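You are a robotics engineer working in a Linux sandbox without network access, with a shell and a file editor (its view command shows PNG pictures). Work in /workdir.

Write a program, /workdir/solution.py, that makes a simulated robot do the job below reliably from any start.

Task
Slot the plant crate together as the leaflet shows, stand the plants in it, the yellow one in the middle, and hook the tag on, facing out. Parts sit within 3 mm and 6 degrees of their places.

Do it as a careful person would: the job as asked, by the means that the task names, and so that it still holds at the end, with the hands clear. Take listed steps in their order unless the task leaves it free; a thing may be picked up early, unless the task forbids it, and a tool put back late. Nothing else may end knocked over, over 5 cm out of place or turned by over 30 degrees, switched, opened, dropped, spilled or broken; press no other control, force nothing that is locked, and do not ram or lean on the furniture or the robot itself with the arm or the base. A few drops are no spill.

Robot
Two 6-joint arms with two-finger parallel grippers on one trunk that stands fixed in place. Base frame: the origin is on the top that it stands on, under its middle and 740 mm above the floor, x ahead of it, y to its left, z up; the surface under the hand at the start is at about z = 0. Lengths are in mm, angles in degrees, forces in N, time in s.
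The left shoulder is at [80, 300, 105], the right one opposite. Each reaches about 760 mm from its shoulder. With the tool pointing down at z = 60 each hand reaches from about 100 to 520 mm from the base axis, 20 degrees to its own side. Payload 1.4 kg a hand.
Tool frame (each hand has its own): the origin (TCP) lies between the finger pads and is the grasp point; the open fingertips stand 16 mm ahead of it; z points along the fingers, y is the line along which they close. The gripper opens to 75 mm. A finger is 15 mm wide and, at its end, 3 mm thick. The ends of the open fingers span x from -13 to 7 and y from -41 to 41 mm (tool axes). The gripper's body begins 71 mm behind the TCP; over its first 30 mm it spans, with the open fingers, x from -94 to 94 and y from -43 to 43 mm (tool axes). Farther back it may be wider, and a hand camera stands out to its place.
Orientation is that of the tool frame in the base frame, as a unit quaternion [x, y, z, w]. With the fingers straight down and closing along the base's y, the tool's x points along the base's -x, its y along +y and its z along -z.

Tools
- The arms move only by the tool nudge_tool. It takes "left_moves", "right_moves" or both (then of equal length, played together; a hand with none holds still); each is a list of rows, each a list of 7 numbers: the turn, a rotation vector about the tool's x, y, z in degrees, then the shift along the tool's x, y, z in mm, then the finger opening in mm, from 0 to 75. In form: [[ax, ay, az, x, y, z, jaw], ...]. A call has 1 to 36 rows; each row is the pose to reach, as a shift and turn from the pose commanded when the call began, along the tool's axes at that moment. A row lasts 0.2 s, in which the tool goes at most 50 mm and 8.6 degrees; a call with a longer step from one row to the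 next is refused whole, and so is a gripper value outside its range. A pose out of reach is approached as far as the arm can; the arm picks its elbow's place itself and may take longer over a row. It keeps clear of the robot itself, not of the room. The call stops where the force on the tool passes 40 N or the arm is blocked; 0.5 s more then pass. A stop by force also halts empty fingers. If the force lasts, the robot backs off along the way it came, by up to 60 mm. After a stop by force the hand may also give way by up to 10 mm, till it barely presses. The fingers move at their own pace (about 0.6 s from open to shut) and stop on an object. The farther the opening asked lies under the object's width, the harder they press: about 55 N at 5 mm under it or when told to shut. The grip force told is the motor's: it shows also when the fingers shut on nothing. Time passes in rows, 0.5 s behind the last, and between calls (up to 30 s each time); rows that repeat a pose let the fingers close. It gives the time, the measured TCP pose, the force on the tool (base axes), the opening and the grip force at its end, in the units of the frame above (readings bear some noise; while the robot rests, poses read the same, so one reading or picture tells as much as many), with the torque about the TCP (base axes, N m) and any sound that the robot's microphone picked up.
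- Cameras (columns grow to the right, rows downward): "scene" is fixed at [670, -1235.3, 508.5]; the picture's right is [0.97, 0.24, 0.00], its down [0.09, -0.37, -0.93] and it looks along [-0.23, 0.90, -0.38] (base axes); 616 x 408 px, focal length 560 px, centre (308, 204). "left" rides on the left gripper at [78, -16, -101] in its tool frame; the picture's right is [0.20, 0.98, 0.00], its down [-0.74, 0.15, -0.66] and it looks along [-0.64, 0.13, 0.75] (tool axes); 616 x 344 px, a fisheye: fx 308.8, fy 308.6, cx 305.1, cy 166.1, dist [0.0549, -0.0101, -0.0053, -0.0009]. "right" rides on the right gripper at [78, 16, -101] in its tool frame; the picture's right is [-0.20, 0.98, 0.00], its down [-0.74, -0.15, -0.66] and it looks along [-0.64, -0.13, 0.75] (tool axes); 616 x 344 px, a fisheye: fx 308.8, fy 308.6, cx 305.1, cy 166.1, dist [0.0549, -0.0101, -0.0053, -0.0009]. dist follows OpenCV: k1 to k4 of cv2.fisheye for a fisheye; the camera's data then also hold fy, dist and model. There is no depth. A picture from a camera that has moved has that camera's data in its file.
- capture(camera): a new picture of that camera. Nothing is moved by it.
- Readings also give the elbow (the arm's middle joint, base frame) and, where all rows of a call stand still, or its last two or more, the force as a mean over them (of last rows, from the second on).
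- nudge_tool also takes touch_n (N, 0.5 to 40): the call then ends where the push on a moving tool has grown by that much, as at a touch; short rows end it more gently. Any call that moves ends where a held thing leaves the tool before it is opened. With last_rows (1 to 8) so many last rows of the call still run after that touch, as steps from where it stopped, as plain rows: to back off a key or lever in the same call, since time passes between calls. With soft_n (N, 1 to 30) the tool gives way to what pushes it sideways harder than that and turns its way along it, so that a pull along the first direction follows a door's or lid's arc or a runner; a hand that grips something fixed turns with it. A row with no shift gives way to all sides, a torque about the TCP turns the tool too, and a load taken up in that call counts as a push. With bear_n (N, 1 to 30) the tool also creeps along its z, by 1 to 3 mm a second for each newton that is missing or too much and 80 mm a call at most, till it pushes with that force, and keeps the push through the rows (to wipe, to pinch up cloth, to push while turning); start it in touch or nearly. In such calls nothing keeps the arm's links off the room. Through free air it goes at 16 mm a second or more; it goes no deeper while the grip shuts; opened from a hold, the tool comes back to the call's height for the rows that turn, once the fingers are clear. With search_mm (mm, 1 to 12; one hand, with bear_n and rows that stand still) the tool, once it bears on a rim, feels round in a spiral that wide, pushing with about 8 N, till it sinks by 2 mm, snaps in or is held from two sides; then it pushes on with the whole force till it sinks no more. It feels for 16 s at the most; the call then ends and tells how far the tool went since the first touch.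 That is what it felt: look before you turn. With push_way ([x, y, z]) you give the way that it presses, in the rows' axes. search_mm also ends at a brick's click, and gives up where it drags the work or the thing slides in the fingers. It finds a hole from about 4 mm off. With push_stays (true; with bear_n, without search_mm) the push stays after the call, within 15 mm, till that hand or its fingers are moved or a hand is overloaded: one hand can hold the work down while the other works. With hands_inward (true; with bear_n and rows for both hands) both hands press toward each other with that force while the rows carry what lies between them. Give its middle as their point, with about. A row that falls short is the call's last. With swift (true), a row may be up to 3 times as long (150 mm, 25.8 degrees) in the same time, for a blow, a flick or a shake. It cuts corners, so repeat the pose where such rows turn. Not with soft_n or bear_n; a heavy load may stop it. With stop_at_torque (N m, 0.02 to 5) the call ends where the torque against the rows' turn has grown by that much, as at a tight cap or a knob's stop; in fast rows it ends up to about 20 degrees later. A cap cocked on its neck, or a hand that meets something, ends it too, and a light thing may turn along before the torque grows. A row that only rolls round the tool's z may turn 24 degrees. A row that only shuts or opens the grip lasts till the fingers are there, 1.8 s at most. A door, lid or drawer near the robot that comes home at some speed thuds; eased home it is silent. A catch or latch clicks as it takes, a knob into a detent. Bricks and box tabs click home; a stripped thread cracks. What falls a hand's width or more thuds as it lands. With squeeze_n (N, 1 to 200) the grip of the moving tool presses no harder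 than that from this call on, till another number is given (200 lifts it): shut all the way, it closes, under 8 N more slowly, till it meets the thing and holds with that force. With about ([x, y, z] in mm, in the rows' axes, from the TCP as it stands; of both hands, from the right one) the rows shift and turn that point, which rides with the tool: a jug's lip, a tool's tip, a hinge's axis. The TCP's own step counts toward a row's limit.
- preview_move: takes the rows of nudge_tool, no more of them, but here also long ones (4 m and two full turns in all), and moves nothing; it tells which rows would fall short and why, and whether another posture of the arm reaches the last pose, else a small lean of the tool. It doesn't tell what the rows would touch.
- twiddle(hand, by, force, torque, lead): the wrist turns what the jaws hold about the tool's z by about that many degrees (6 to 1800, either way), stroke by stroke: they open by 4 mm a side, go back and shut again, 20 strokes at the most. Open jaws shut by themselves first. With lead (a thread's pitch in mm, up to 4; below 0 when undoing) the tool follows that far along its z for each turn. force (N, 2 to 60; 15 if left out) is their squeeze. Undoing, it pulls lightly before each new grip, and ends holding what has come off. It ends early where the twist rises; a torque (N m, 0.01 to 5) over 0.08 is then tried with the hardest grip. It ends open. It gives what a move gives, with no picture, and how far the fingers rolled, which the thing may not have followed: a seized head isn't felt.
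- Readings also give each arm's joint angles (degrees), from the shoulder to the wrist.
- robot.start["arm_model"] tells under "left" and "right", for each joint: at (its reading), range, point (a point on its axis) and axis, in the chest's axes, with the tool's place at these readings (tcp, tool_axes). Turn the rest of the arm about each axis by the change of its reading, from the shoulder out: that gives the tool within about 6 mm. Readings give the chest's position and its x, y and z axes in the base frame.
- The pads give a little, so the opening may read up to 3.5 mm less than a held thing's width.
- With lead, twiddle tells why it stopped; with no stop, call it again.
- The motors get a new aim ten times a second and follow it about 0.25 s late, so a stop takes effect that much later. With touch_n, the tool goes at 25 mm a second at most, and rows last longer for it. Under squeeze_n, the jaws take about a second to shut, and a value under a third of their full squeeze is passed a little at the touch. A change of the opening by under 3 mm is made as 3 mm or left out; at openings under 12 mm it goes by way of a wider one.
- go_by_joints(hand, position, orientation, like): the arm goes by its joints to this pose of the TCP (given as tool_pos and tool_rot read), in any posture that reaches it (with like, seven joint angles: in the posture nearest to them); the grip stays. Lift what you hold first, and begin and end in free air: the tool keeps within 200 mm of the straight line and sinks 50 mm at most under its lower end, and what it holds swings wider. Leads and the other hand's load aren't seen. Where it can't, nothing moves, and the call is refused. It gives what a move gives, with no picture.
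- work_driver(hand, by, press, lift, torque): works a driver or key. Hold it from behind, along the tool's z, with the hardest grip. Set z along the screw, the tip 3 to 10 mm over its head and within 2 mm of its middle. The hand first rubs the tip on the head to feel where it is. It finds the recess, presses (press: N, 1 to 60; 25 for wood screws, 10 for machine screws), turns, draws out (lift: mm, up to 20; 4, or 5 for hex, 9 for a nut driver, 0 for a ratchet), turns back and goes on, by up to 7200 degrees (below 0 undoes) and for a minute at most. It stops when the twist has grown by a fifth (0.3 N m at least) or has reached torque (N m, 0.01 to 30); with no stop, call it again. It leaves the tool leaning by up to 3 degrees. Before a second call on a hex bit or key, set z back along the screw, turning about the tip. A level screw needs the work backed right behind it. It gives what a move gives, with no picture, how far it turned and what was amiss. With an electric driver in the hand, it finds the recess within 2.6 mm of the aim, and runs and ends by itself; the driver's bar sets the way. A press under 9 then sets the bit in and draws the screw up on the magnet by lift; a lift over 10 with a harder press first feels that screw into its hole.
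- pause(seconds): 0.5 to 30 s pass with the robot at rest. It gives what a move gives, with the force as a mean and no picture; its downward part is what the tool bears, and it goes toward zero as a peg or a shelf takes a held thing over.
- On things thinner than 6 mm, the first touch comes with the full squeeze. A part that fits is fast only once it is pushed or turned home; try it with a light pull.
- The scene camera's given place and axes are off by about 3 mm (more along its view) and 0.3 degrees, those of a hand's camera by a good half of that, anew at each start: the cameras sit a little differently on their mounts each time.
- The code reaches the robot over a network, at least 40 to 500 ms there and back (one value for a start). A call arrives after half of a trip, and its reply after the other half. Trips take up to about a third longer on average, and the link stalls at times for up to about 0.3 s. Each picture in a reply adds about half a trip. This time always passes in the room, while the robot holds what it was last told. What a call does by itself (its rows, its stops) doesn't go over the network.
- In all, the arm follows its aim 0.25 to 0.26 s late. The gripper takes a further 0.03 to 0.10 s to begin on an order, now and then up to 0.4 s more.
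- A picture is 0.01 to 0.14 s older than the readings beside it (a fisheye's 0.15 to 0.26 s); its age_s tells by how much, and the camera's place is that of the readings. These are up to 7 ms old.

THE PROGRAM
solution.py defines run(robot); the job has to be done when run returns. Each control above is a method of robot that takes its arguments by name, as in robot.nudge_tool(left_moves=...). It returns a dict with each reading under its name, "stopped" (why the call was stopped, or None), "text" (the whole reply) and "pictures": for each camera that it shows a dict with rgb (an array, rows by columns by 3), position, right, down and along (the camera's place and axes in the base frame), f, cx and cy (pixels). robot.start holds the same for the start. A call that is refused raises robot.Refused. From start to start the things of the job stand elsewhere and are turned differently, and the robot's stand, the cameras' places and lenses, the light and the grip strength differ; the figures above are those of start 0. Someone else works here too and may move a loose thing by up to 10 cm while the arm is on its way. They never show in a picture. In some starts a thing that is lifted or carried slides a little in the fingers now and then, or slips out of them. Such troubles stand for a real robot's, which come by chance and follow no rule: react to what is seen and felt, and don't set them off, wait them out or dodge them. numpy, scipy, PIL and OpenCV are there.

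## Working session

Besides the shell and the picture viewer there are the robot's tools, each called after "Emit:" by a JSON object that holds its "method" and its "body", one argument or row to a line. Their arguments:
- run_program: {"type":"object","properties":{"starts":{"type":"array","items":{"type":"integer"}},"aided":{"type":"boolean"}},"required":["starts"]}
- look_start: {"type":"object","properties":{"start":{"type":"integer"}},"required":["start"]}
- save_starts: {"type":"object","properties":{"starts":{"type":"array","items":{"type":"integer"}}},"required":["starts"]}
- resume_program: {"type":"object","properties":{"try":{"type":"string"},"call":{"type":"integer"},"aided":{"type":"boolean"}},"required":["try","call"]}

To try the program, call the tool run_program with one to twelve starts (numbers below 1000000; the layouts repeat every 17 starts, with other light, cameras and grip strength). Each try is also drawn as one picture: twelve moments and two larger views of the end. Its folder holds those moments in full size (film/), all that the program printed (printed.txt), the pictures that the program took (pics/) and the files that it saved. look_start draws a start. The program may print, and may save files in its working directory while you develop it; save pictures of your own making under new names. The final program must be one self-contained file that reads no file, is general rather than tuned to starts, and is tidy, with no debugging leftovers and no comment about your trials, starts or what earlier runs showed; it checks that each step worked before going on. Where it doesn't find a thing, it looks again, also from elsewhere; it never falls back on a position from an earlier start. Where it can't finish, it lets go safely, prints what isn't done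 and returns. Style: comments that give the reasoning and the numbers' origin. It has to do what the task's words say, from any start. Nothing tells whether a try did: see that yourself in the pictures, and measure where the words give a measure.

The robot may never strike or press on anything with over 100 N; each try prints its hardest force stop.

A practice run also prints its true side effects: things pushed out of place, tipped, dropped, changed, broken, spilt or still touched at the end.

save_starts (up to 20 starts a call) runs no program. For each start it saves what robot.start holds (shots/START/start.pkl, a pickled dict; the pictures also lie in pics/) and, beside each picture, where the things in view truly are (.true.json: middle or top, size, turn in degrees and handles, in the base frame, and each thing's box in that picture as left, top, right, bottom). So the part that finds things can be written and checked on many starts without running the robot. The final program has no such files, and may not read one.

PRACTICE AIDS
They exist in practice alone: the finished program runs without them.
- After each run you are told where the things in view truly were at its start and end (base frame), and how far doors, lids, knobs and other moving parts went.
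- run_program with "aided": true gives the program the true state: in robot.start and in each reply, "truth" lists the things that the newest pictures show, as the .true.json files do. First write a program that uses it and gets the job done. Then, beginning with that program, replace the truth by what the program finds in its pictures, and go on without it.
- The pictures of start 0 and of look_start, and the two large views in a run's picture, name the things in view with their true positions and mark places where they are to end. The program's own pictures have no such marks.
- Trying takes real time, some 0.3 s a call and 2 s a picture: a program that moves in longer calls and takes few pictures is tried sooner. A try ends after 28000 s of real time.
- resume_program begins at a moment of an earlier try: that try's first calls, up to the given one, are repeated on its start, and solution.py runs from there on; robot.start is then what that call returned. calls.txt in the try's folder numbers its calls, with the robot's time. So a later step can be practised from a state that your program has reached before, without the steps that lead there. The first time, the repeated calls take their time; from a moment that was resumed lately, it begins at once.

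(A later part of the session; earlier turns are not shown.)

Emit:
{"method": "run_program", "body": {
  "starts": [84,85,86,87,88,89,90,91,92]
}}

```text
start 84: the program ran to its end; ended at 798 s after 453 calls; force stops 0; side effects: none; picture: runs/052_start84/film.png
truly, at the start (base frame, mm): crate floor middle [407.0, -301.0, 10.0], turned -45.0 degrees; grooved corner post middle [110.0, -113.0, 44.0], turned -41.0 degrees; grooved corner post middle [149.0, -148.0, 44.0], turned 49.0 degrees; grooved corner post middle [188.0, -182.0, 44.0], turned 49.0 degrees; grooved corner post middle [228.0, -216.0, 44.0], turned -41.0 degrees; long slat middle [320.0, 8.0, 33.0], turned -41.0 degrees; long slat middle [281.0, -37.0, 33.0], turned -41.0 degrees; end slat middle [185.0, -59.0, 33.0], turned -41.0 degrees; end slat middle [272.0, -135.0, 33.0], turned -41.0 degrees; pink dwarf dianthus middle [585.0, -459.0, 54.0], turned 57.0 degrees; yellow dwarf dianthus middle [697.0, -508.0, 54.0], turned 127.0 degrees; pink dwarf dianthus middle [682.0, -403.0, 54.0], turned -163.0 degrees; chalk tag middle [586.0, -567.0, 34.0], turned -33.0 degrees; crate timber board middle [241.0, -82.0, 10.0], turned -41.0 degrees; crate plant board middle [641.0, -484.0, 24.0], turned -33.0 degrees; plant crate leaflet middle [626.0, -21.0, 133.0], turned -47.0 degrees
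truly, at the end (base frame, mm): crate floor middle [407.0, -301.0, 10.0], turned -45.0 degrees; grooved corner post middle [518.0, -347.0, 44.0], turned 135.0 degrees; grooved corner post middle [359.0, -189.0, 44.0], turned -135.0 degrees; grooved corner post middle [454.0, -411.0, 44.0], turned 45.0 degrees; grooved corner post middle [295.0, -253.0, 44.0], turned -44.0 degrees; long slat middle [439.0, -266.0, 45.0], turned 135.0 degrees; long slat middle [373.0, -333.0, 45.0], turned -45.0 degrees; end slat middle [488.0, -380.0, 45.0], turned -135.0 degrees; end slat middle [324.0, -220.0, 45.0], turned 45.0 degrees; pink dwarf dianthus middle [359.0, -255.0, 54.0], turned 101.0 degrees; yellow dwarf dianthus middle [405.0, -301.0, 54.0], turned 169.0 degrees; pink dwarf dianthus middle [452.0, -347.0, 54.0], turned -179.0 degrees; chalk tag middle [373.0, -333.0, 56.0], turned -45.0 degrees; crate timber board middle [241.0, -82.0, 10.0], turned -41.0 degrees; plant crate leaflet middle [626.0, -21.0, 133.0], turned -47.0 degrees; crate plant board middle [641.0, -483.0, 24.0], turned -33.0 degrees
Trying again: the plant has slipped
The crate is built, planted and tagged.

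start 85: the program ran to its end; ended at 901 s after 451 calls; force stops 0; side effects: none; picture: runs/052_start85/film.png
truly, at the start (base frame, mm): crate floor middle [467.0, -282.0, 10.0], turned -39.0 degrees; grooved corner post middle [91.0, -97.0, 44.0], turned -41.0 degrees; grooved corner post middle [130.0, -131.0, 44.0], turned 49.0 degrees; grooved corner post middle [169.0, -165.0, 44.0], turned 49.0 degrees; grooved corner post middle [209.0, -199.0, 44.0], turned -41.0 degrees; long slat middle [301.0, 26.0, 33.0], turned -41.0 degrees; long slat middle [261.0, -19.0, 33.0], turned -41.0 degrees; end slat middle [165.0, -42.0, 33.0], turned -41.0 degrees; end slat middle [253.0, -118.0, 33.0], turned -41.0 degrees; pink dwarf dianthus middle [603.0, -474.0, 54.0], turned 44.0 degrees; yellow dwarf dianthus middle [700.0, -548.0, 54.0], turned 114.0 degrees; pink dwarf dianthus middle [710.0, -442.0, 54.0], turned -176.0 degrees; chalk tag middle [579.0, -580.0, 34.0], turned -46.0 degrees; plant crate leaflet middle [563.0, 4.0, 133.0], turned -45.0 degrees; crate timber board middle [222.0, -65.0, 10.0], turned -41.0 degrees
truly, at the end (base frame, mm): crate floor middle [466.0, -282.0, 10.0], turned -39.0 degrees; grooved corner post middle [408.0, -177.0, 44.0], turned -129.0 degrees; grooved corner post middle [351.0, -246.0, 44.0], turned -39.0 degrees; grooved corner post middle [582.0, -317.0, 44.0], turned 141.0 degrees; grooved corner post middle [525.0, -388.0, 44.0], turned 50.0 degrees; long slat middle [437.0, -318.0, 45.0], turned 141.0 degrees; long slat middle [496.0, -244.0, 45.0], turned 141.0 degrees; end slat middle [556.0, -354.0, 45.0], turned -128.0 degrees; end slat middle [377.0, -210.0, 45.0], turned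 51.0 degrees; pink dwarf dianthus middle [414.0, -240.0, 54.0], turned 115.0 degrees; yellow dwarf dianthus middle [466.0, -283.0, 54.0], turned 175.0 degrees; pink dwarf dianthus middle [516.0, -323.0, 54.0], turned -141.0 degrees; chalk tag middle [438.0, -318.0, 56.0], turned -39.0 degrees; plant crate leaflet middle [563.0, 4.0, 133.0], turned -45.0 degrees; crate timber board middle [221.0, -66.0, 10.0], turned -41.0 degrees; crate plant board middle [651.0, -511.0, 24.0], turned -46.0 degrees
Trying again: the pink plant is not where it was
The crate is built, planted and tagged.

start 86: the program ran to its end; ended at 868 s after 603 calls; force stops 0; side effects: none; picture: runs/052_start86/film.png
truly, at the start (base frame, mm): crate floor middle [445.0, -216.0, 10.0], turned -47.0 degrees; grooved corner post middle [113.0, -43.0, 44.0], turned -44.0 degrees; grooved corner post middle [150.0, -79.0, 44.0], turned 46.0 degrees; grooved corner post middle [188.0, -116.0, 44.0], turned 46.0 degrees; grooved corner post middle [225.0, -152.0, 44.0], turned -44.0 degrees; long slat middle [330.0, 67.0, 33.0], turned -44.0 degrees; long slat middle [288.0, 24.0, 33.0], turned -44.0 degrees; end slat middle [190.0, 7.0, 33.0], turned -44.0 degrees; end slat middle [273.0, -74.0, 33.0], turned -44.0 degrees; pink dwarf dianthus middle [613.0, -401.0, 54.0], turned 63.0 degrees; yellow dwarf dianthus middle [730.0, -437.0, 54.0], turned 133.0 degrees; pink dwarf dianthus middle [703.0, -334.0, 54.0], turned -157.0 degrees; chalk tag middle [627.0, -508.0, 34.0], turned -27.0 degrees; crate plant board middle [671.0, -419.0, 24.0], turned -27.0 degrees; crate timber board middle [246.0, -19.0, 10.0], turned -44.0 degrees; plant crate leaflet middle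 [654.0, 17.0, 133.0], turned -45.0 degrees
truly, at the end (base frame, mm): crate floor middle [445.0, -216.0, 10.0], turned -47.0 degrees; grooved corner post middle [554.0, -266.0, 44.0], turned 131.0 degrees; grooved corner post middle [489.0, -327.0, 44.0], turned 43.0 degrees; grooved corner post middle [335.0, -165.0, 44.0], turned -45.0 degrees; grooved corner post middle [401.0, -103.0, 44.0], turned -136.0 degrees; long slat middle [411.0, -248.0, 45.0], turned 133.0 degrees; long slat middle [479.0, -182.0, 45.0], turned 133.0 degrees; end slat middle [366.0, -132.0, 45.0], turned -138.0 degrees; end slat middle [523.0, -298.0, 45.0], turned 44.0 degrees; pink dwarf dianthus middle [399.0, -169.0, 54.0], turned 122.0 degrees; yellow dwarf dianthus middle [445.0, -218.0, 54.0], turned 167.0 degrees; pink dwarf dianthus middle [489.0, -263.0, 54.0], turned -143.0 degrees; chalk tag middle [411.0, -247.0, 56.0], turned -46.0 degrees; crate timber board middle [247.0, -17.0, 10.0], turned -44.0 degrees; plant crate leaflet middle [654.0, 17.0, 133.0], turned -45.0 degrees; crate plant board middle [672.0, -418.0, 24.0], turned -27.0 degrees
Trying again: the yellow plant is not where it was
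The crate is built, planted and tagged.

start 87: the program ran to its end; ended at 827 s after 495 calls; force stops 0; side effects: none; picture: runs/052_start87/film.png
truly, at the start (base frame, mm): crate floor middle [374.0, -328.0, 10.0], turned -28.0 degrees; grooved corner post middle [93.0, -64.0, 44.0], turned -51.0 degrees; grooved corner post middle [126.0, -105.0, 44.0], turned 39.0 degrees; grooved corner post middle [159.0, -145.0, 44.0], turned 39.0 degrees; grooved corner post middle [192.0, -185.0, 44.0], turned -51.0 degrees; long slat middle [321.0, 20.0, 33.0], turned -51.0 degrees; long slat middle [274.0, -18.0, 33.0], turned -51.0 degrees; end slat middle [176.0, -23.0, 33.0], turned -51.0 degrees; end slat middle [249.0, -113.0, 33.0], turned -51.0 degrees; pink dwarf dianthus middle [607.0, -462.0, 54.0], turned 58.0 degrees; yellow dwarf dianthus middle [719.0, -509.0, 54.0], turned 128.0 degrees; pink dwarf dianthus middle [702.0, -404.0, 54.0], turned -162.0 degrees; chalk tag middle [610.0, -570.0, 34.0], turned -32.0 degrees; crate timber board middle [228.0, -55.0, 10.0], turned -51.0 degrees; crate plant board middle [663.0, -485.0, 24.0], turned -32.0 degrees; plant crate leaflet middle [666.0, -63.0, 133.0], turned -46.0 degrees
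truly, at the end (base frame, mm): crate floor middle [374.0, -328.0, 10.0], turned -28.0 degrees; grooved corner post middle [494.0, -342.0, 44.0], turned 150.0 degrees; grooved corner post middle [254.0, -315.0, 44.0], turned -28.0 degrees; grooved corner post middle [451.0, -421.0, 44.0], turned 63.0 degrees; grooved corner post middle [296.0, -235.0, 44.0], turned -118.0 degrees; long slat middle [350.0, -370.0, 45.0], turned 152.0 degrees; long slat middle [395.0, -286.0, 45.0], turned 152.0 degrees; end slat middle [474.0, -382.0, 45.0], turned -118.0 degrees; end slat middle [273.0, -274.0, 45.0], turned 62.0 degrees; pink dwarf dianthus middle [316.0, -299.0, 54.0], turned 136.0 degrees; yellow dwarf dianthus middle [373.0, -328.0, 54.0], turned 145.0 degrees; pink dwarf dianthus middle [432.0, -360.0, 54.0], turned -130.0 degrees; chalk tag middle [351.0, -369.0, 56.0], turned -28.0 degrees; crate timber board middle [227.0, -56.0, 10.0], turned -51.0 degrees; crate plant board middle [663.0, -485.0, 24.0], turned -32.0 degrees
The crate is built, planted and tagged.

start 88: the program ran to its end; ended at 814 s after 451 calls; force stops 0; side effects: none; picture: runs/052_start88/film.png
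truly, at the start (base frame, mm): crate floor middle [451.0, -292.0, 10.0], turned -34.0 degrees; grooved corner post middle [96.0, -86.0, 44.0], turned -48.0 degrees; grooved corner post middle [130.0, -125.0, 44.0], turned 42.0 degrees; grooved corner post middle [165.0, -164.0, 44.0], turned 42.0 degrees; grooved corner post middle [200.0, -203.0, 44.0], turned -48.0 degrees; long slat middle [320.0, 8.0, 33.0], turned -48.0 degrees; long slat middle [275.0, -32.0, 33.0], turned -48.0 degrees; end slat middle [176.0, -41.0, 33.0], turned -48.0 degrees; end slat middle [253.0, -128.0, 33.0], turned -48.0 degrees; pink dwarf dianthus middle [596.0, -471.0, 54.0], turned 49.0 degrees; yellow dwarf dianthus middle [700.0, -534.0, 54.0], turned 119.0 degrees; pink dwarf dianthus middle [699.0, -428.0, 54.0], turned -171.0 degrees; chalk tag middle [583.0, -579.0, 34.0], turned -41.0 degrees; crate timber board middle [230.0, -71.0, 10.0], turned -48.0 degrees; plant crate leaflet middle [677.0, -95.0, 133.0], turned -40.0 degrees; crate plant board middle [648.0, -503.0, 24.0], turned -41.0 degrees
truly, at the end (base frame, mm): crate floor middle [451.0, -292.0, 10.0], turned -34.0 degrees; grooved corner post middle [568.0, -318.0, 44.0], turned 144.0 degrees; grooved corner post middle [519.0, -392.0, 44.0], turned 55.0 degrees; grooved corner post middle [383.0, -192.0, 44.0], turned -124.0 degrees; grooved corner post middle [332.0, -267.0, 44.0], turned -34.0 degrees; long slat middle [424.0, -331.0, 45.0], turned 146.0 degrees; long slat middle [476.0, -252.0, 45.0], turned 146.0 degrees; end slat middle [545.0, -356.0, 45.0], turned -123.0 degrees; end slat middle [356.0, -227.0, 45.0], turned 56.0 degrees; pink dwarf dianthus middle [395.0, -256.0, 54.0],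 turned 135.0 degrees; yellow dwarf dianthus middle [450.0, -292.0, 54.0], turned -170.0 degrees; pink dwarf dianthus middle [504.0, -330.0, 54.0], turned -175.0 degrees; chalk tag middle [425.0, -331.0, 56.0], turned -34.0 degrees; crate timber board middle [230.0, -72.0, 10.0], turned -48.0 degrees; crate plant board middle [648.0, -503.0, 24.0], turned -41.0 degrees
The crate is built, planted and tagged.

start 89: the program ran to its end; ended at 712 s after 408 calls; force stops 0; side effects: none; picture: runs/052_start89/film.png
truly, at the start (base frame, mm): crate floor middle [465.0, -197.0, 10.0], turned -43.0 degrees; grooved corner post middle [145.0, -81.0, 44.0], turned 46.0 degrees; grooved corner post middle [183.0, -117.0, 44.0], turned 46.0 degrees; grooved corner post middle [220.0, -153.0, 44.0], turned -44.0 degrees; long slat middle [323.0, 67.0, 33.0], turned -44.0 degrees; long slat middle [281.0, 23.0, 33.0], turned -44.0 degrees; end slat middle [184.0, 6.0, 33.0], turned -44.0 degrees; end slat middle [268.0, -74.0, 33.0], turned -44.0 degrees; pink dwarf dianthus middle [601.0, -393.0, 54.0], turned 56.0 degrees; yellow dwarf dianthus middle [711.0, -444.0, 54.0], turned 126.0 degrees; pink dwarf dianthus middle [698.0, -339.0, 54.0], turned -164.0 degrees; crate plant board middle [656.0, -419.0, 24.0], turned -34.0 degrees; plant crate leaflet middle [548.0, 84.0, 133.0], turned -49.0 degrees; crate timber board middle [240.0, -20.0, 10.0], turned -44.0 degrees; leaf board middle [375.0, -262.0, -326.0], turned -45.0 degrees
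truly, at the end (base frame, mm): crate floor middle [465.0, -197.0, 10.0], turned -43.0 degrees; grooved corner post middle [578.0, -240.0, 44.0], turned 136.0 degrees; grooved corner post middle [352.0, -154.0, 44.0], turned -43.0 degrees; grooved corner post middle [515.0, -306.0, 44.0], turned 47.0 degrees; grooved corner post middle [413.0, -88.0, 44.0], turned -133.0 degrees; long slat middle [432.0, -231.0, 45.0], turned 137.0 degrees; long slat middle [497.0, -162.0, 45.0], turned 137.0 degrees; end slat middle [547.0, -276.0, 45.0], turned -133.0 degrees; end slat middle [380.0, -119.0, 45.0], turned 47.0 degrees; pink dwarf dianthus middle [416.0, -153.0, 54.0], turned 133.0 degrees; yellow dwarf dianthus middle [466.0, -196.0, 54.0], turned 171.0 degrees; pink dwarf dianthus middle [514.0, -242.0, 54.0], turned -162.0 degrees; chalk tag middle [433.0, -231.0, 56.0], turned -43.0 degrees; plant crate leaflet middle [548.0, 84.0, 133.0], turned -49.0 degrees; crate timber board middle [240.0, -20.0, 10.0], turned -44.0 degrees; crate plant board middle [657.0, -418.0, 24.0], turned -34.0 degrees
The crate is built, planted and tagged.

start 90: the program ran to its end; ended at 799 s after 437 calls; force stops 0; side effects: none; picture: runs/052_start90/film.png
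truly, at the start (base frame, mm): crate floor middle [409.0, -272.0, 10.0], turned -59.0 degrees; grooved corner post middle [85.0, -69.0, 44.0], turned -45.0 degrees; grooved corner post middle [122.0, -105.0, 44.0], turned 45.0 degrees; grooved corner post middle [159.0, -142.0, 44.0], turned 45.0 degrees; grooved corner post middle [195.0, -179.0, 44.0], turned -45.0 degrees; long slat middle [303.0, 39.0, 33.0], turned -45.0 degrees; long slat middle [260.0, -4.0, 33.0], turned -45.0 degrees; end slat middle [163.0, -19.0, 33.0], turned -45.0 degrees; end slat middle [245.0, -101.0, 33.0], turned -45.0 degrees; pink dwarf dianthus middle [613.0, -445.0, 54.0], turned 32.0 degrees; yellow dwarf dianthus middle [693.0, -537.0, 54.0], turned 102.0 degrees; pink dwarf dianthus middle [725.0, -435.0, 54.0], turned 172.0 degrees; chalk tag middle [568.0, -544.0, 34.0], turned -58.0 degrees; crate timber board middle [218.0, -46.0, 10.0], turned -45.0 degrees; crate plant board middle [653.0, -491.0, 24.0], turned -58.0 degrees; plant crate leaflet middle [655.0, -54.0, 133.0], turned -43.0 degrees
truly, at the end (base frame, mm): crate floor middle [409.0, -272.0, 10.0], turned -59.0 degrees; grooved corner post middle [313.0, -200.0, 44.0], turned -58.0 degrees; grooved corner post middle [429.0, -391.0, 44.0], turned 31.0 degrees; grooved corner post middle [390.0, -152.0, 44.0], turned -149.0 degrees; grooved corner post middle [506.0, -344.0, 44.0], turned 121.0 degrees; long slat middle [370.0, -297.0, 45.0], turned 121.0 degrees; long slat middle [450.0, -246.0, 45.0], turned 121.0 degrees; end slat middle [351.0, -173.0, 45.0], turned -148.0 degrees; end slat middle [469.0, -369.0, 45.0], turned 31.0 degrees; pink dwarf dianthus middle [374.0, -216.0, 54.0],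 turned 93.0 degrees; yellow dwarf dianthus middle [412.0, -272.0, 54.0], turned 177.0 degrees; pink dwarf dianthus middle [445.0, -329.0, 54.0], turned -170.0 degrees; chalk tag middle [369.0, -297.0, 56.0], turned -59.0 degrees; crate timber board middle [218.0, -45.0, 10.0], turned -45.0 degrees; crate plant board middle [654.0, -491.0, 24.0], turned -58.0 degrees; plant crate leaflet middle [655.0, -54.0, 133.0], turned -43.0 degrees
The crate is built, planted and tagged.

start 91: the program ran to its end; ended at 690 s after 402 calls; force stops 0; side effects: none; picture: runs/052_start91/film.png
truly, at the start (base frame, mm): crate floor middle [422.0, -243.0, 10.0], turned -17.0 degrees; grooved corner post middle [81.0, -81.0, 44.0], turned -42.0 degrees; grooved corner post middle [119.0, -116.0, 44.0], turned 48.0 degrees; grooved corner post middle [158.0, -151.0, 44.0], turned 48.0 degrees; grooved corner post middle [196.0, -186.0, 44.0], turned -42.0 degrees; long slat middle [293.0, 37.0, 33.0], turned -42.0 degrees; long slat middle [253.0, -8.0, 33.0], turned -42.0 degrees; end slat middle [156.0, -28.0, 33.0], turned -42.0 degrees; end slat middle [242.0, -106.0, 33.0], turned -42.0 degrees; pink dwarf dianthus middle [594.0, -504.0, 54.0], turned 71.0 degrees; yellow dwarf dianthus middle [714.0, -525.0, 54.0], turned 141.0 degrees; pink dwarf dianthus middle [674.0, -427.0, 54.0], turned -149.0 degrees; chalk tag middle [621.0, -609.0, 34.0], turned -19.0 degrees; crate timber board middle [212.0, -52.0, 10.0], turned -42.0 degrees; plant crate leaflet middle [643.0, -57.0, 133.0], turned -48.0 degrees
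truly, at the end (base frame, mm): crate floor middle [422.0, -243.0, 10.0], turned -17.0 degrees; grooved corner post middle [542.0, -233.0, 44.0], turned 162.0 degrees; grooved corner post middle [328.0, -167.0, 44.0], turned -107.0 degrees; grooved corner post middle [517.0, -319.0, 44.0], turned 73.0 degrees; grooved corner post middle [302.0, -253.0, 44.0], turned -17.0 degrees; long slat middle [408.0, -288.0, 45.0], turned 163.0 degrees; long slat middle [435.0, -197.0, 45.0], turned 163.0 degrees; end slat middle [532.0, -276.0, 45.0], turned -105.0 degrees; end slat middle [313.0, -210.0, 45.0], turned 73.0 degrees; pink dwarf dianthus middle [359.0, -225.0, 54.0], turned 159.0 degrees; yellow dwarf dianthus middle [421.0, -245.0, 54.0], turned -118.0 degrees; pink dwarf dianthus middle [485.0, -264.0, 54.0], turned -106.0 degrees; chalk tag middle [409.0, -288.0, 56.0], turned -17.0 degrees; crate timber board middle [212.0, -52.0, 10.0], turned -42.0 degrees; crate plant board middle [654.0, -515.0, 24.0], turned -19.0 degrees; plant crate leaflet middle [643.0, -57.0, 133.0], turned -48.0 degrees
The crate is built, planted and tagged.

start 92: the program ran to its end; ended at 777 s after 457 calls; force stops 0; side effects: none; picture: runs/052_start92/film.png
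truly, at the start (base frame, mm): crate floor middle [465.0, -273.0, 10.0], turned -54.0 degrees; grooved corner post middle [109.0, -107.0, 44.0], turned -44.0 degrees; grooved corner post middle [147.0, -143.0, 44.0], turned 46.0 degrees; grooved corner post middle [184.0, -179.0, 44.0], turned 46.0 degrees; grooved corner post middle [222.0, -215.0, 44.0], turned -44.0 degrees; long slat middle [324.0, 6.0, 33.0], turned -44.0 degrees; long slat middle [283.0, -38.0, 33.0], turned -44.0 degrees; end slat middle [186.0, -55.0, 33.0], turned -44.0 degrees; end slat middle [269.0, -136.0, 33.0], turned -44.0 degrees; pink dwarf dianthus middle [620.0, -456.0, 54.0], turned 56.0 degrees; yellow dwarf dianthus middle [731.0, -506.0, 54.0], turned 126.0 degrees; pink dwarf dianthus middle [717.0, -400.0, 54.0], turned -164.0 degrees; chalk tag middle [620.0, -564.0, 34.0], turned -34.0 degrees; crate timber board middle [241.0, -81.0, 10.0], turned -44.0 degrees; plant crate leaflet middle [585.0, -13.0, 133.0], turned -50.0 degrees; crate plant board middle [675.0, -481.0, 24.0], turned -34.0 degrees
truly, at the end (base frame, mm): crate floor middle [465.0, -273.0, 10.0], turned -54.0 degrees; grooved corner post middle [568.0, -337.0, 44.0], turned 125.0 degrees; grooved corner post middle [436.0, -155.0, 44.0], turned -144.0 degrees; grooved corner post middle [495.0, -389.0, 44.0], turned 35.0 degrees; grooved corner post middle [363.0, -208.0, 44.0], turned -54.0 degrees; long slat middle [504.0, -244.0, 45.0], turned 126.0 degrees; long slat middle [427.0, -299.0, 45.0], turned 126.0 degrees; end slat middle [397.0, -179.0, 45.0], turned -144.0 degrees; end slat middle [533.0, -365.0, 45.0], turned 36.0 degrees; pink dwarf dianthus middle [425.0, -219.0, 54.0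], turned 93.0 degrees; yellow dwarf dianthus middle [466.0, -273.0, 54.0], turned -178.0 degrees; pink dwarf dianthus middle [502.0, -326.0, 54.0], turned -158.0 degrees; chalk tag middle [428.0, -299.0, 56.0], turned -54.0 degrees; plant crate leaflet middle [585.0, -13.0, 133.0], turned -50.0 degrees; crate timber board middle [241.0, -82.0, 10.0], turned -44.0 degrees; crate plant board middle [675.0, -480.0, 24.0], turned -34.0 degrees
The crate is built, planted and tagged.
```

```bash
cd /workdir && ls runs/052_start90 runs/052_start90/pics | head -40; cat runs/052_start90/printed.txt | tail; sed -n 1,60p dev/check.py
```

```text
runs/052_start90:
calls.txt
detail.txt
film
film.png
log.pkl
ov.pkl
pics
printed.txt
solution.py
states.pkl

runs/052_start90/pics:
000_left.json
000_left.png
000_right.json
000_right.png
000_scene.json
000_scene.png
003_right.json
003_right.png
006_right.json
006_right.png
008_right.json
008_right.png
010_right.json
010_right.png
012_right.json
012_right.png
015_right.json
015_right.png
017_right.json
017_right.png
019_right.json
019_right.png
021_right.json
021_right.png
025_right.json
025_right.png
027_right.json
The crate is built, planted and tagged.
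"""paste run_program text on stdin: how far each part is from its place"""
import sys,re,numpy as np
txt=sys.stdin.read()
for m in re.finditer(r'truly, at the end \(base frame, mm\): (.*)',txt):
    items=re.findall(r'([a-z ]+?) middle \[([^\]]*)\], turned (-?[\d.]+)',m.group(1))
    it=[(n.strip(),np.array(eval(p)),float(y)) for n,p,y in items]
    f=[i for i in it if i[0]=='crate floor'][0]; a=np.radians(f[2]); R=np.array([[np.cos(a),np.sin(a)],[-np.sin(a),np.cos(a)]])
    print(' | '.join('%s %s %d'%(n.split()[0],np.round(R@(p[:2]-f[1][:2]),1),p[2]) for n,p,y in it if 'crate' not in n))
```

```bash
cd /workdir && f=$(ls shots/*/pics/*scene*.true.json | head -1); head -c 900 $f; echo; ls shots | head -30; tail -5 runs/052_start90/calls.txt; grep -n "plant\|measure" runs/052_start90/detail.txt | tail -40
```

```text
{"time_s": 0.0, "things": [{"name": "crate floor", "centre": [467.0, -282.0, 10.0], "size": [252.0, 118.0, 20.0], "yaw": -39.0, "tilt": 0, "foot_top_z": [0.0, 20.0], "box": [268, 219, 397, 291]}, {"name": "grooved corner post", "centre": [91.0, -97.0, 44.0], "size": [24.0, 24.0, 69.0], "yaw": -41.0, "tilt": 0, "foot_top_z": [9.0, 78.0], "box": [183, 170, 197, 197]}, {"name": "grooved corner post", "centre": [130.0, -131.0, 44.0], "size": [24.0, 24.0, 69.0], "yaw": 49.0, "tilt": 0, "foot_top_z": [9.0, 78.0], "box": [192, 176, 206, 204]}, {"name": "grooved corner post", "centre": [169.0, -165.0, 44.0], "size": [24.0, 24.0, 69.0], "yaw": 49.0, "tilt": 0, "foot_top_z": [9.0, 78.0], "box": [202, 182, 217, 212]}, {"name": "grooved corner post", "centre": [209.0, -199.0, 44.0], "size": [24.0, 24.0, 69.0], "yaw": -41.0, "tilt": 0, "foot_top_z": [9.0, 78.0], "box": [212, 189, 229, 220]}, {"name":
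0
1
10
11
12
13
14
15
16
2
3
4
5
6
7
8
9
433 786.6 s capture
434 788.2 s nudge_tool
435 792.4 s nudge_tool
436 792.5 s capture
437 798.7 s nudge_tool
4:[38] locate pink plant True [ 602.2 -438.8   -0. ] 8.0 off [-0.   1.5  0.5  2.1 -0.7 -1.3]
5:[38] locate yellow plant True [ 675.  -538.5    0. ] 8.0 off [-0.   1.5  0.5  2.1 -0.7 -1.3]
6:[38] locate other pink plant True [ 697.8 -427.5    0. ] 8.0 off [-0.   1.5  0.5  2.1 -0.7 -1.3]
303:[299]   see pink plant n106 0.92 d0 [ 600.9 -441.4    0. ] off [ 0.4  0.2  1.1  2.8 -0.5 -0.8] 
304:[299]   see plant board n240 0.91 d2 [ 643.5 -489.   -58. ] off [ 0.3  0.3  0.9  2.4 -0.7 -0.8] 
307:[299]   see yellow plant n100 0.79 d1 [ 685.7 -536.5    0. ] off [ 0.2  0.3  0.9  2.4 -0.6 -0.7] 
310:[299]   see other pink plant n86 0.74 d1 [ 716.2 -433.5    0. ] off [ 0.2  0.3  0.9  2.4 -0.6 -0.7] 
311:[299] TAKE plant pink plant [0. 0.] heading 0 tilt 30 t 533.1 cpu 151
313:[303]   see pink plant n101 0.82 d0 [ 603.6 -443.5   -0. ] off [ 0.3  0.3  0.9  2.5 -0.7 -0.5] 
315:[305]   see pink plant n98 0.88 d1 [ 603.4 -443.1   -0. ] off [ 0.2  0.3  0.8  2.5 -0.6 -0.5] 
317:[308]   see pink plant n130 0.90 d1 [ 603.3 -442.7   -0. ] off [ 0.2  0.3  0.8  2.5 -0.8 -0.6] 
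322:[316] INSERT plant [-66.   0.] turn 120
342:[330]   refit plant n60 0.86 d0 [-66.1  -0.4   8.5   0.1  -0.3 120. ] 
344:[332]   see yellow plant n110 0.81 d1 [ 685.5 -535.9   -0. ] off [ 0.2  0.4  1.1  2.8 -0.9 -0.8] 
345:[332]   see plant board n175 0.92 d0 [ 643.3 -489.7  -58.1] off [ 0.2  0.4  1.2  2.7 -0.9 -0.8] 
347:[332]   see other pink plant n109 0.83 d0 [ 716.4 -433.3    0. ] off [ 0.2  0.4  1.2  2.6 -0.9 -0.8] 
348:[332] TAKE plant other pink plant [0. 0.] heading -15 tilt 50 t 595.5 cpu 163
350:[334]   see other pink plant n108 0.89 d2 [ 716.2 -433.1   -0. ] off [ 0.1  0.5  0.7  2.4 -0.8 -1. ] 
352:[336]   see other pink plant n111 0.92 d0 [ 716. -433.   -0.] off [ 0.1  0.5  0.6  2.4 -0.8 -1.1] 
354:[339]   see other pink plant n122 0.90 d1 [ 716.1 -433.3   -0. ] off [ 0.1  0.5  0.6  2.5 -0.9 -1. ] 
359:[347] INSERT plant [66.  0.] turn 60
379:[361]   refit plant n21 0.81 d0 [66.3  0.5  8.5  0.1  0.4 60. ] 
382:[366]   see yellow plant n88 0.80 d0 [ 685.6 -536.2   -0. ] off [ 0.1  0.4  0.7  2.7 -1.  -0.8] 
383:[366]   see plant board n176 0.88 d0 [ 643.3 -489.9  -58.1] off [ 0.1  0.4  0.7  2.6 -1.  -0.9] 
384:[366] TAKE plant yellow plant [0. 0.] heading -45 tilt 56 t 661.0 cpu 180
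386:[368]   see yellow plant n69 0.91 d1 [ 685.7 -536.2   -0. ] off [ 0.   0.5  0.5  2.5 -0.8 -1.1] 
388:[370]   see yellow plant n112 0.92 d2 [ 685.5 -536.4   -0. ] off [ 0.1  0.6  0.4  2.5 -1.  -1.3] 
390:[373]   see yellow plant n95 0.93 d1 [ 685.2 -536.4   -0. ] off [ 0.1  0.6  0.4  2.5 -1.1 -1.3] 
395:[381] INSERT plant [0. 0.] turn 90
420:[397]   refit plant n0 0.00 d0 [ 0.  0.  8.  0.  0. 90.] 
422:[400]   refit plant n62 0.85 d6 [ 1.2  0.6  8.8 -0.9  1.3 90. ] 
423:[402]   see plant board n264 0.87 d1 [ 642.6 -489.9  -58.1] off [ 0.3 -0.1  0.9  3.  -0.6 -0.6] 
424:[402] TAKE tag plant board [  -0.2 -100.2] heading -1 tilt 40 t 729.4 cpu 190
425:[404]   see plant board n195 0.85 d2 [ 642.5 -489.6  -58.1] off [ 0.2  0.3  0.7  2.8 -0.5 -0.7] 
426:[406]   see plant board n203 0.81 d1 [ 642.2 -489.5  -58.1] off [ 0.2  0.5  0.3  3.  -0.7 -0.8] 
427:[409]   see plant board n246 0.79 d1 [ 642.3 -490.   -58.1] off [ 0.2  0.3  0.4  3.  -0.7 -0.8] 
465:[436]   refit plant n51 0.80 d0 [-65.8  -0.9   8.3  -0.   -0.  120. ] 
466:[436]   refit plant n48 0.72 d0 [68.2  1.7  8.  -0.  -0.2 60. ] 
467:[436]   refit plant n59 0.78 d0 [ 1.8  2.   8.3  0.   0.1 90. ] 
469:[436] SAY The crate is built, planted and tagged.
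```

```bash
cd /workdir && cat dev/harness.py; cat dev/inject.py; cat dev/stats.py | head -60
```

```text
import sys,pickle,time,traceback,numpy as np,zlib
sys.path.insert(0,'/workdir/dev')
import crate as C
np.set_printoptions(precision=1,suppress=True,linewidth=220)
class Rec:
    def __init__(s,robot): s.r=robot; s.start=robot.start; s.log=[('start',{},robot.start)]; s.Refused=robot.Refused; s.t=0
    def __getattr__(s,n):
        def f(**k):
            r=getattr(s.r,n)(**k); s.log.append((n,k,r)); s.t=r.get('time',s.t); return r
        return f
class Play:
    class Refused(Exception): pass
    def __init__(s,log): s.all=log; s.start=log[0][2]; s.log=log[:1]; s.t=0
    def __getattr__(s,n):
        def f(**k):
            if len(s.log)>=len(s.all): raise EOFError
            e=s.all[len(s.log)]; assert e[0]==n,(len(s.log),n,e[0]); s.log.append(e); s.t=e[2].get('time',s.t); return e[2]
        return f
R=None; J=None
OUT=sys.stdout
def P(*a): print('[%d]'%(len(R.log)-1),*a,file=OUT,flush=True)
def say(*a):
    P('SAY',*a)
    if OUT is not sys.stdout: print(*a)

def wrap(cls,name,after=None,before=None):
    f=getattr(cls,name)
    def g(s,*a,**k):
        if before: before(s,*a,**k)
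        r=f(s,*a,**k)
        if after: after(s,r,*a,**k)
        return r
    setattr(cls,name,g)
last={}; OV=[]
_track=C.track
def track(view,pieces,expected,spread,others,rng):
    m=_track(view,pieces,expected,spread,others,rng); last.update(m=m,view=view,jump=C.untwist(C.inv(expected)@m.T),spread=spread); OV.append((len(R.log)-1,m.samples.pixels.astype(np.float32),m.found.copy(),m.share)); return m

def ms():
    m=last['m']; j=last['jump']; return 'n%d %.2f d%.0f'%(m.seen,m.share,j@C.inv(last['spread'])@j)
import io
STATES={}
SHARED=lambda:[C.POST,C.LONG,C.END,C.POT,C.TAG]+[k.shape for k in (C.POST,C.LONG,C.END,C.POT,C.TAG)]+[k.grip for k in (C.POST,C.LONG,C.END,C.POT,C.TAG)]+[f.rescue for f in C.FALLEN.values()]+[C.FALLEN[k].direct for k in (C.LONG,C.END)]
class Pk(pickle.Pickler):
    def persistent_id(s,o):
        if o is R: return -1
        if isinstance(o,(C.Kind,C.Shape,C.Grip)):
            for i,k in enumerate(SHARED()):
                if o is k: return i
class Uk(pickle.Unpickler):
    def persistent_load(s,i): return R if i==-1 else SHARED()[i]
def snap(tag=None):
    f=io.BytesIO(); Pk(f).dump(J); STATES[len(R.log)-1 if tag is None else tag]=zlib.compress(f.getvalue())
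def state(d,n):
    S=pickle.load(open('/workdir/runs/%s/states.pkl'%d,'rb'))
    if n not in S: print(list(S))
    J=Uk(io.BytesIO(zlib.decompress(S[n]))).load()
    if not hasattr(J,'lost'): J.lost=J.fallen and (*J.fallen,J.origin); J.grip=J.held and J.held.kind.grip
    return J
def hook():
    C.track=track; C.print=say
    _b=C.blooms
    def blooms(v,T,b):
        r=_b(v,T,b); pts=np.array(list(C.itertools.product(range(-15,16,5),range(-15,16,5),(75,85)))); ro,co,sh=v.cells(v.project(C.apply(T,pts)))
        if r is not None: P('    blooms',b.__name__,'%.2f'%b(*v.image[ro,co][sh].T).mean(),r)
        return r
    C.blooms=blooms
    def init(s,r,*a):
        global J; J=s
    wrap(C.Job,'__init__',init)
    wrap(C.Job,'see',lambda s,r,v,t,*a:P('  see',t.name,ms(),s.belief.x[t.slot],'off',s.belief.offset,'' if r else 'FAIL %s'%r))
    wrap(C.Job,'see_held',lambda s,r,v:P('  held',ms(),s.belief.x[18:24],'mount',s.belief.x[12:15],'w',s.hand.width,'' if r else 'FAIL'))
    wrap(C.Job,'refit',lambda s,r,v,p,sp,*a:P('  refit',p.kind.name,ms(),C.untwist(p.at),'' if r else 'FAIL %s'%r))
    wrap(C.Job,'locate',lambda s,r,t,*a:P('locate',t.name,r,s.belief.x[t.slot],t.z,'off',s.belief.offset))
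    def tilt(T): return 'tilt %.0f'%np.degrees(np.arccos(-T[2,2]))
    wrap(C.Job,'take',before=lambda s,t,p,gr,y,g:P('TAKE',p.kind.name,t.name,p.at[:2,3],'heading %.0f'%C.yaw_of(p.at@y@g@np.diag([-1.,1,-1,1])),tilt(g),'t',R.t,'cpu %.0f'%time.process_time()))
    wrap(C.Job,'insert',before=lambda s,seat,y:P('INSERT',seat.kind.name,seat.at[:2,3],'turn %.0f'%C.yaw_of(y)),after=lambda s,r,seat,y:P('HOME'))
    wrap(C.Job,'choose',before=lambda s,*a:snap())
    wrap(C.Job,'put',before=lambda s,*a:snap())
    wrap(C.Job,'find_again',before=lambda s,t:P('FIND',t.name))
    wrap(C.Job,'set_down',before=lambda s:P('STAGE'))
    wrap(C.Job,'perch',before=lambda s:P('PERCH'))
    wrap(C.Job,'locate_lying',lambda s,r,t,*a:P('locate_lying',r,s.belief.x[t.slot],t.z,C.untwist(t.pieces[0].at)))
    wrap(C.Hand,'learn',lambda s,r,*a:P('  lag',np.round(s.lag*10)))
    def prof(fr,ev,arg):
        if ev=='return' and fr.f_code.co_name=='measure' and arg is not None: P(' ERR',np.round(arg,2).tolist(),'F',R.log[-2][2].get('right_contact_force'))
        if ev=='return' and fr.f_code.co_name=='take' and 'miss' in fr.f_locals: P(' miss',fr.f_locals['miss'],'w',J.hand.width)
    sys.setprofile(prof)
def run(robot,live=True):
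    global R,OUT
    if live: OUT=open('detail.txt','w')
    R=Rec(robot) if live else robot; hook()
    try: C.run(R)
    except EOFError: pass
    except Exception: say(traceback.format_exc())
    finally:
        sys.setprofile(None); P('end t',R.t,'cpu %.0f'%time.process_time())
        snap('end'); pickle.dump(STATES,open('states.pkl' if live else '/workdir/runs/%s/states.pkl'%sys.argv[1],'wb'))
        pickle.dump(OV,open('ov.pkl' if live else '/workdir/runs/%s/ov.pkl'%sys.argv[1],'wb'))
        if live:
            import cv2
            for n,k,r in R.log:
                for p in r.get('pictures',{}).values(): p['rgb']=cv2.imencode('.png',np.ascontiguousarray(p['rgb']))[1]
            pickle.dump(R.log,open('log.pkl','wb'))
def load(d):
    import cv2
    L=pickle.load(open('/workdir/runs/%s/log.pkl'%d,'rb'))
    for n,k,r in L:
        for p in r.get('pictures',{}).values(): p['rgb']=cv2.imdecode(p['rgb'],1)
    return L
if __name__=='__main__':
  import harness; harness.run(harness.Play(load(sys.argv[1])[:int(sys.argv[2])+1 if len(sys.argv)>2 else None]),False)
"""practice only: go on from a saved state of an earlier try, with a made-up trouble.  Settings in dev/inject.json"""
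import sys,json,pickle,time,traceback,numpy as np
sys.path.insert(0,'/workdir/dev')
import harness as H, crate as C
class Done(Exception): pass
class Slippy(H.Rec):
    """opens the fingers for a moment once the tool has risen so far with a part in it"""
    rises=(); z0=None
    rise=property(lambda s:s.rises[0] if s.rises else None)
    def nudge_tool(s,**k):
        J=H.J; fake=False
        if not J.held: s.z0=None
        if s.rise is not None and J.held:
            if s.z0 is None: s.z0=J.arm.forward(J.hand.command)[2,3]
            rows=np.array(k['right_moves']); T=J.arm.forward(J.hand.command)
            z=C.apply(T,rows[:,3:6])[:,2]-s.z0
            if (z>s.rise).any():
                m=int((z>s.rise).argmax()); rows=np.vstack([rows,rows[-1:],rows[-1:],rows[-1:]])[:m+3]
                rows[m:m+2,6]=min(75,J.hand.width+14); k=dict(k,right_moves=rows.tolist()); H.P('slip at',s.rises.pop(0)); s.z0=None; fake=True
        r=s.r.nudge_tool(**k)
        if fake: r['stopped']='the held thing left the tool'; r['text']+=r['stopped']; H.P('INJECTED slip')
        s.log.append(('nudge_tool',k,r)); s.t=r['time']; return r
def run(robot):
    cfg=json.load(open('/workdir/dev/inject.json'))
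    H.OUT=open('detail.txt','w'); H.R=R=Slippy(robot); H.hook()
    J=H.J=H.state(cfg['try'],cfg['call']); R.rises=cfg.get('rise',[])
    exec(cfg.get('code',''),dict(J=J,C=C,np=np,H=H,shift=lambda names,*d:shift(J,names,*d)))
    J.survey=lambda:None
    n0=sum(bool(s.piece) for s in J.seats); step=J.step
    def limited():
        if sum(bool(s.piece) for s in J.seats)>=n0+cfg.get('parts',1): raise Done
        step()
    H.snap=(lambda snap:lambda *a:(J.__dict__.pop('survey',0),J.__dict__.pop('step',0),snap(*a),J.__dict__.update(step=limited)))(H.snap)
    J.step=limited
    try:
        try: J.do(); H.say('all done')
        except Done: H.say('parts done')
        except (C.GiveUp,C.Retry) as why: H.say('Stopped:',why)
        J.leave()
    except Exception: H.say(traceback.format_exc())
    finally:
        import cv2
        sys.setprofile(None); H.P('end t',R.t,'cpu %.0f'%time.process_time())
        H.snap('end'); pickle.dump(H.STATES,open('states.pkl','wb')); pickle.dump(H.OV,open('ov.pkl','wb'))
        for n,k,r in R.log:
            for p in r.get('pictures',{}).values(): p['rgb']=cv2.imencode('.png',np.ascontiguousarray(p['rgb']))[1]
        pickle.dump(R.log,open('log.pkl','wb'))
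def shift(J,names,dx,dy,yaw):
    ts=[t for t in J.things if t.name in names]; c=J.belief.place(ts[0])
    M=C.flat(dx,dy)@c@C.flat(yaw=yaw)@C.inv(c)
    for t in ts:
        T=M@J.belief.place(t); J.belief.x[t.slot]=(*T[:2,3],C.yaw_of(T))
import sys,re,collections,numpy as np
D=collections.defaultdict(list)
for d in sys.argv[1:]:
    kind=''
    for l in open(d+'/detail.txt'):
        m=re.match(r'\[(\d+)\] (TAKE|INSERT) (\w+)',l)
        if m: kind=m[2][0]+m[3]
        m=re.match(r'\[(\d+)\]\s+(see [a-z ]+|held|refit [a-z ]+) n(\d+) ([\d.]+) d(\d+)',l)
        if m: D[(m[2].replace('other ','').replace('pink ','').replace('yellow ',''),kind)].append((int(m[3]),float(m[4]),int(m[5]),'FAIL' in l))
for k,v in sorted(D.items()):
    v=np.array(v); ok=v[v[:,3]==0]
    print('%-32s'%(' '.join(k)),len(v),'fail',int(v[:,3].sum()),*(['seen',np.percentile(ok[:,0],[0,10,50]).round(),'share',np.percentile(ok[:,1],[0,10,50]).round(2),'d',np.percentile(ok[:,2],[50,90,100]).round()] if len(ok) else []))
```

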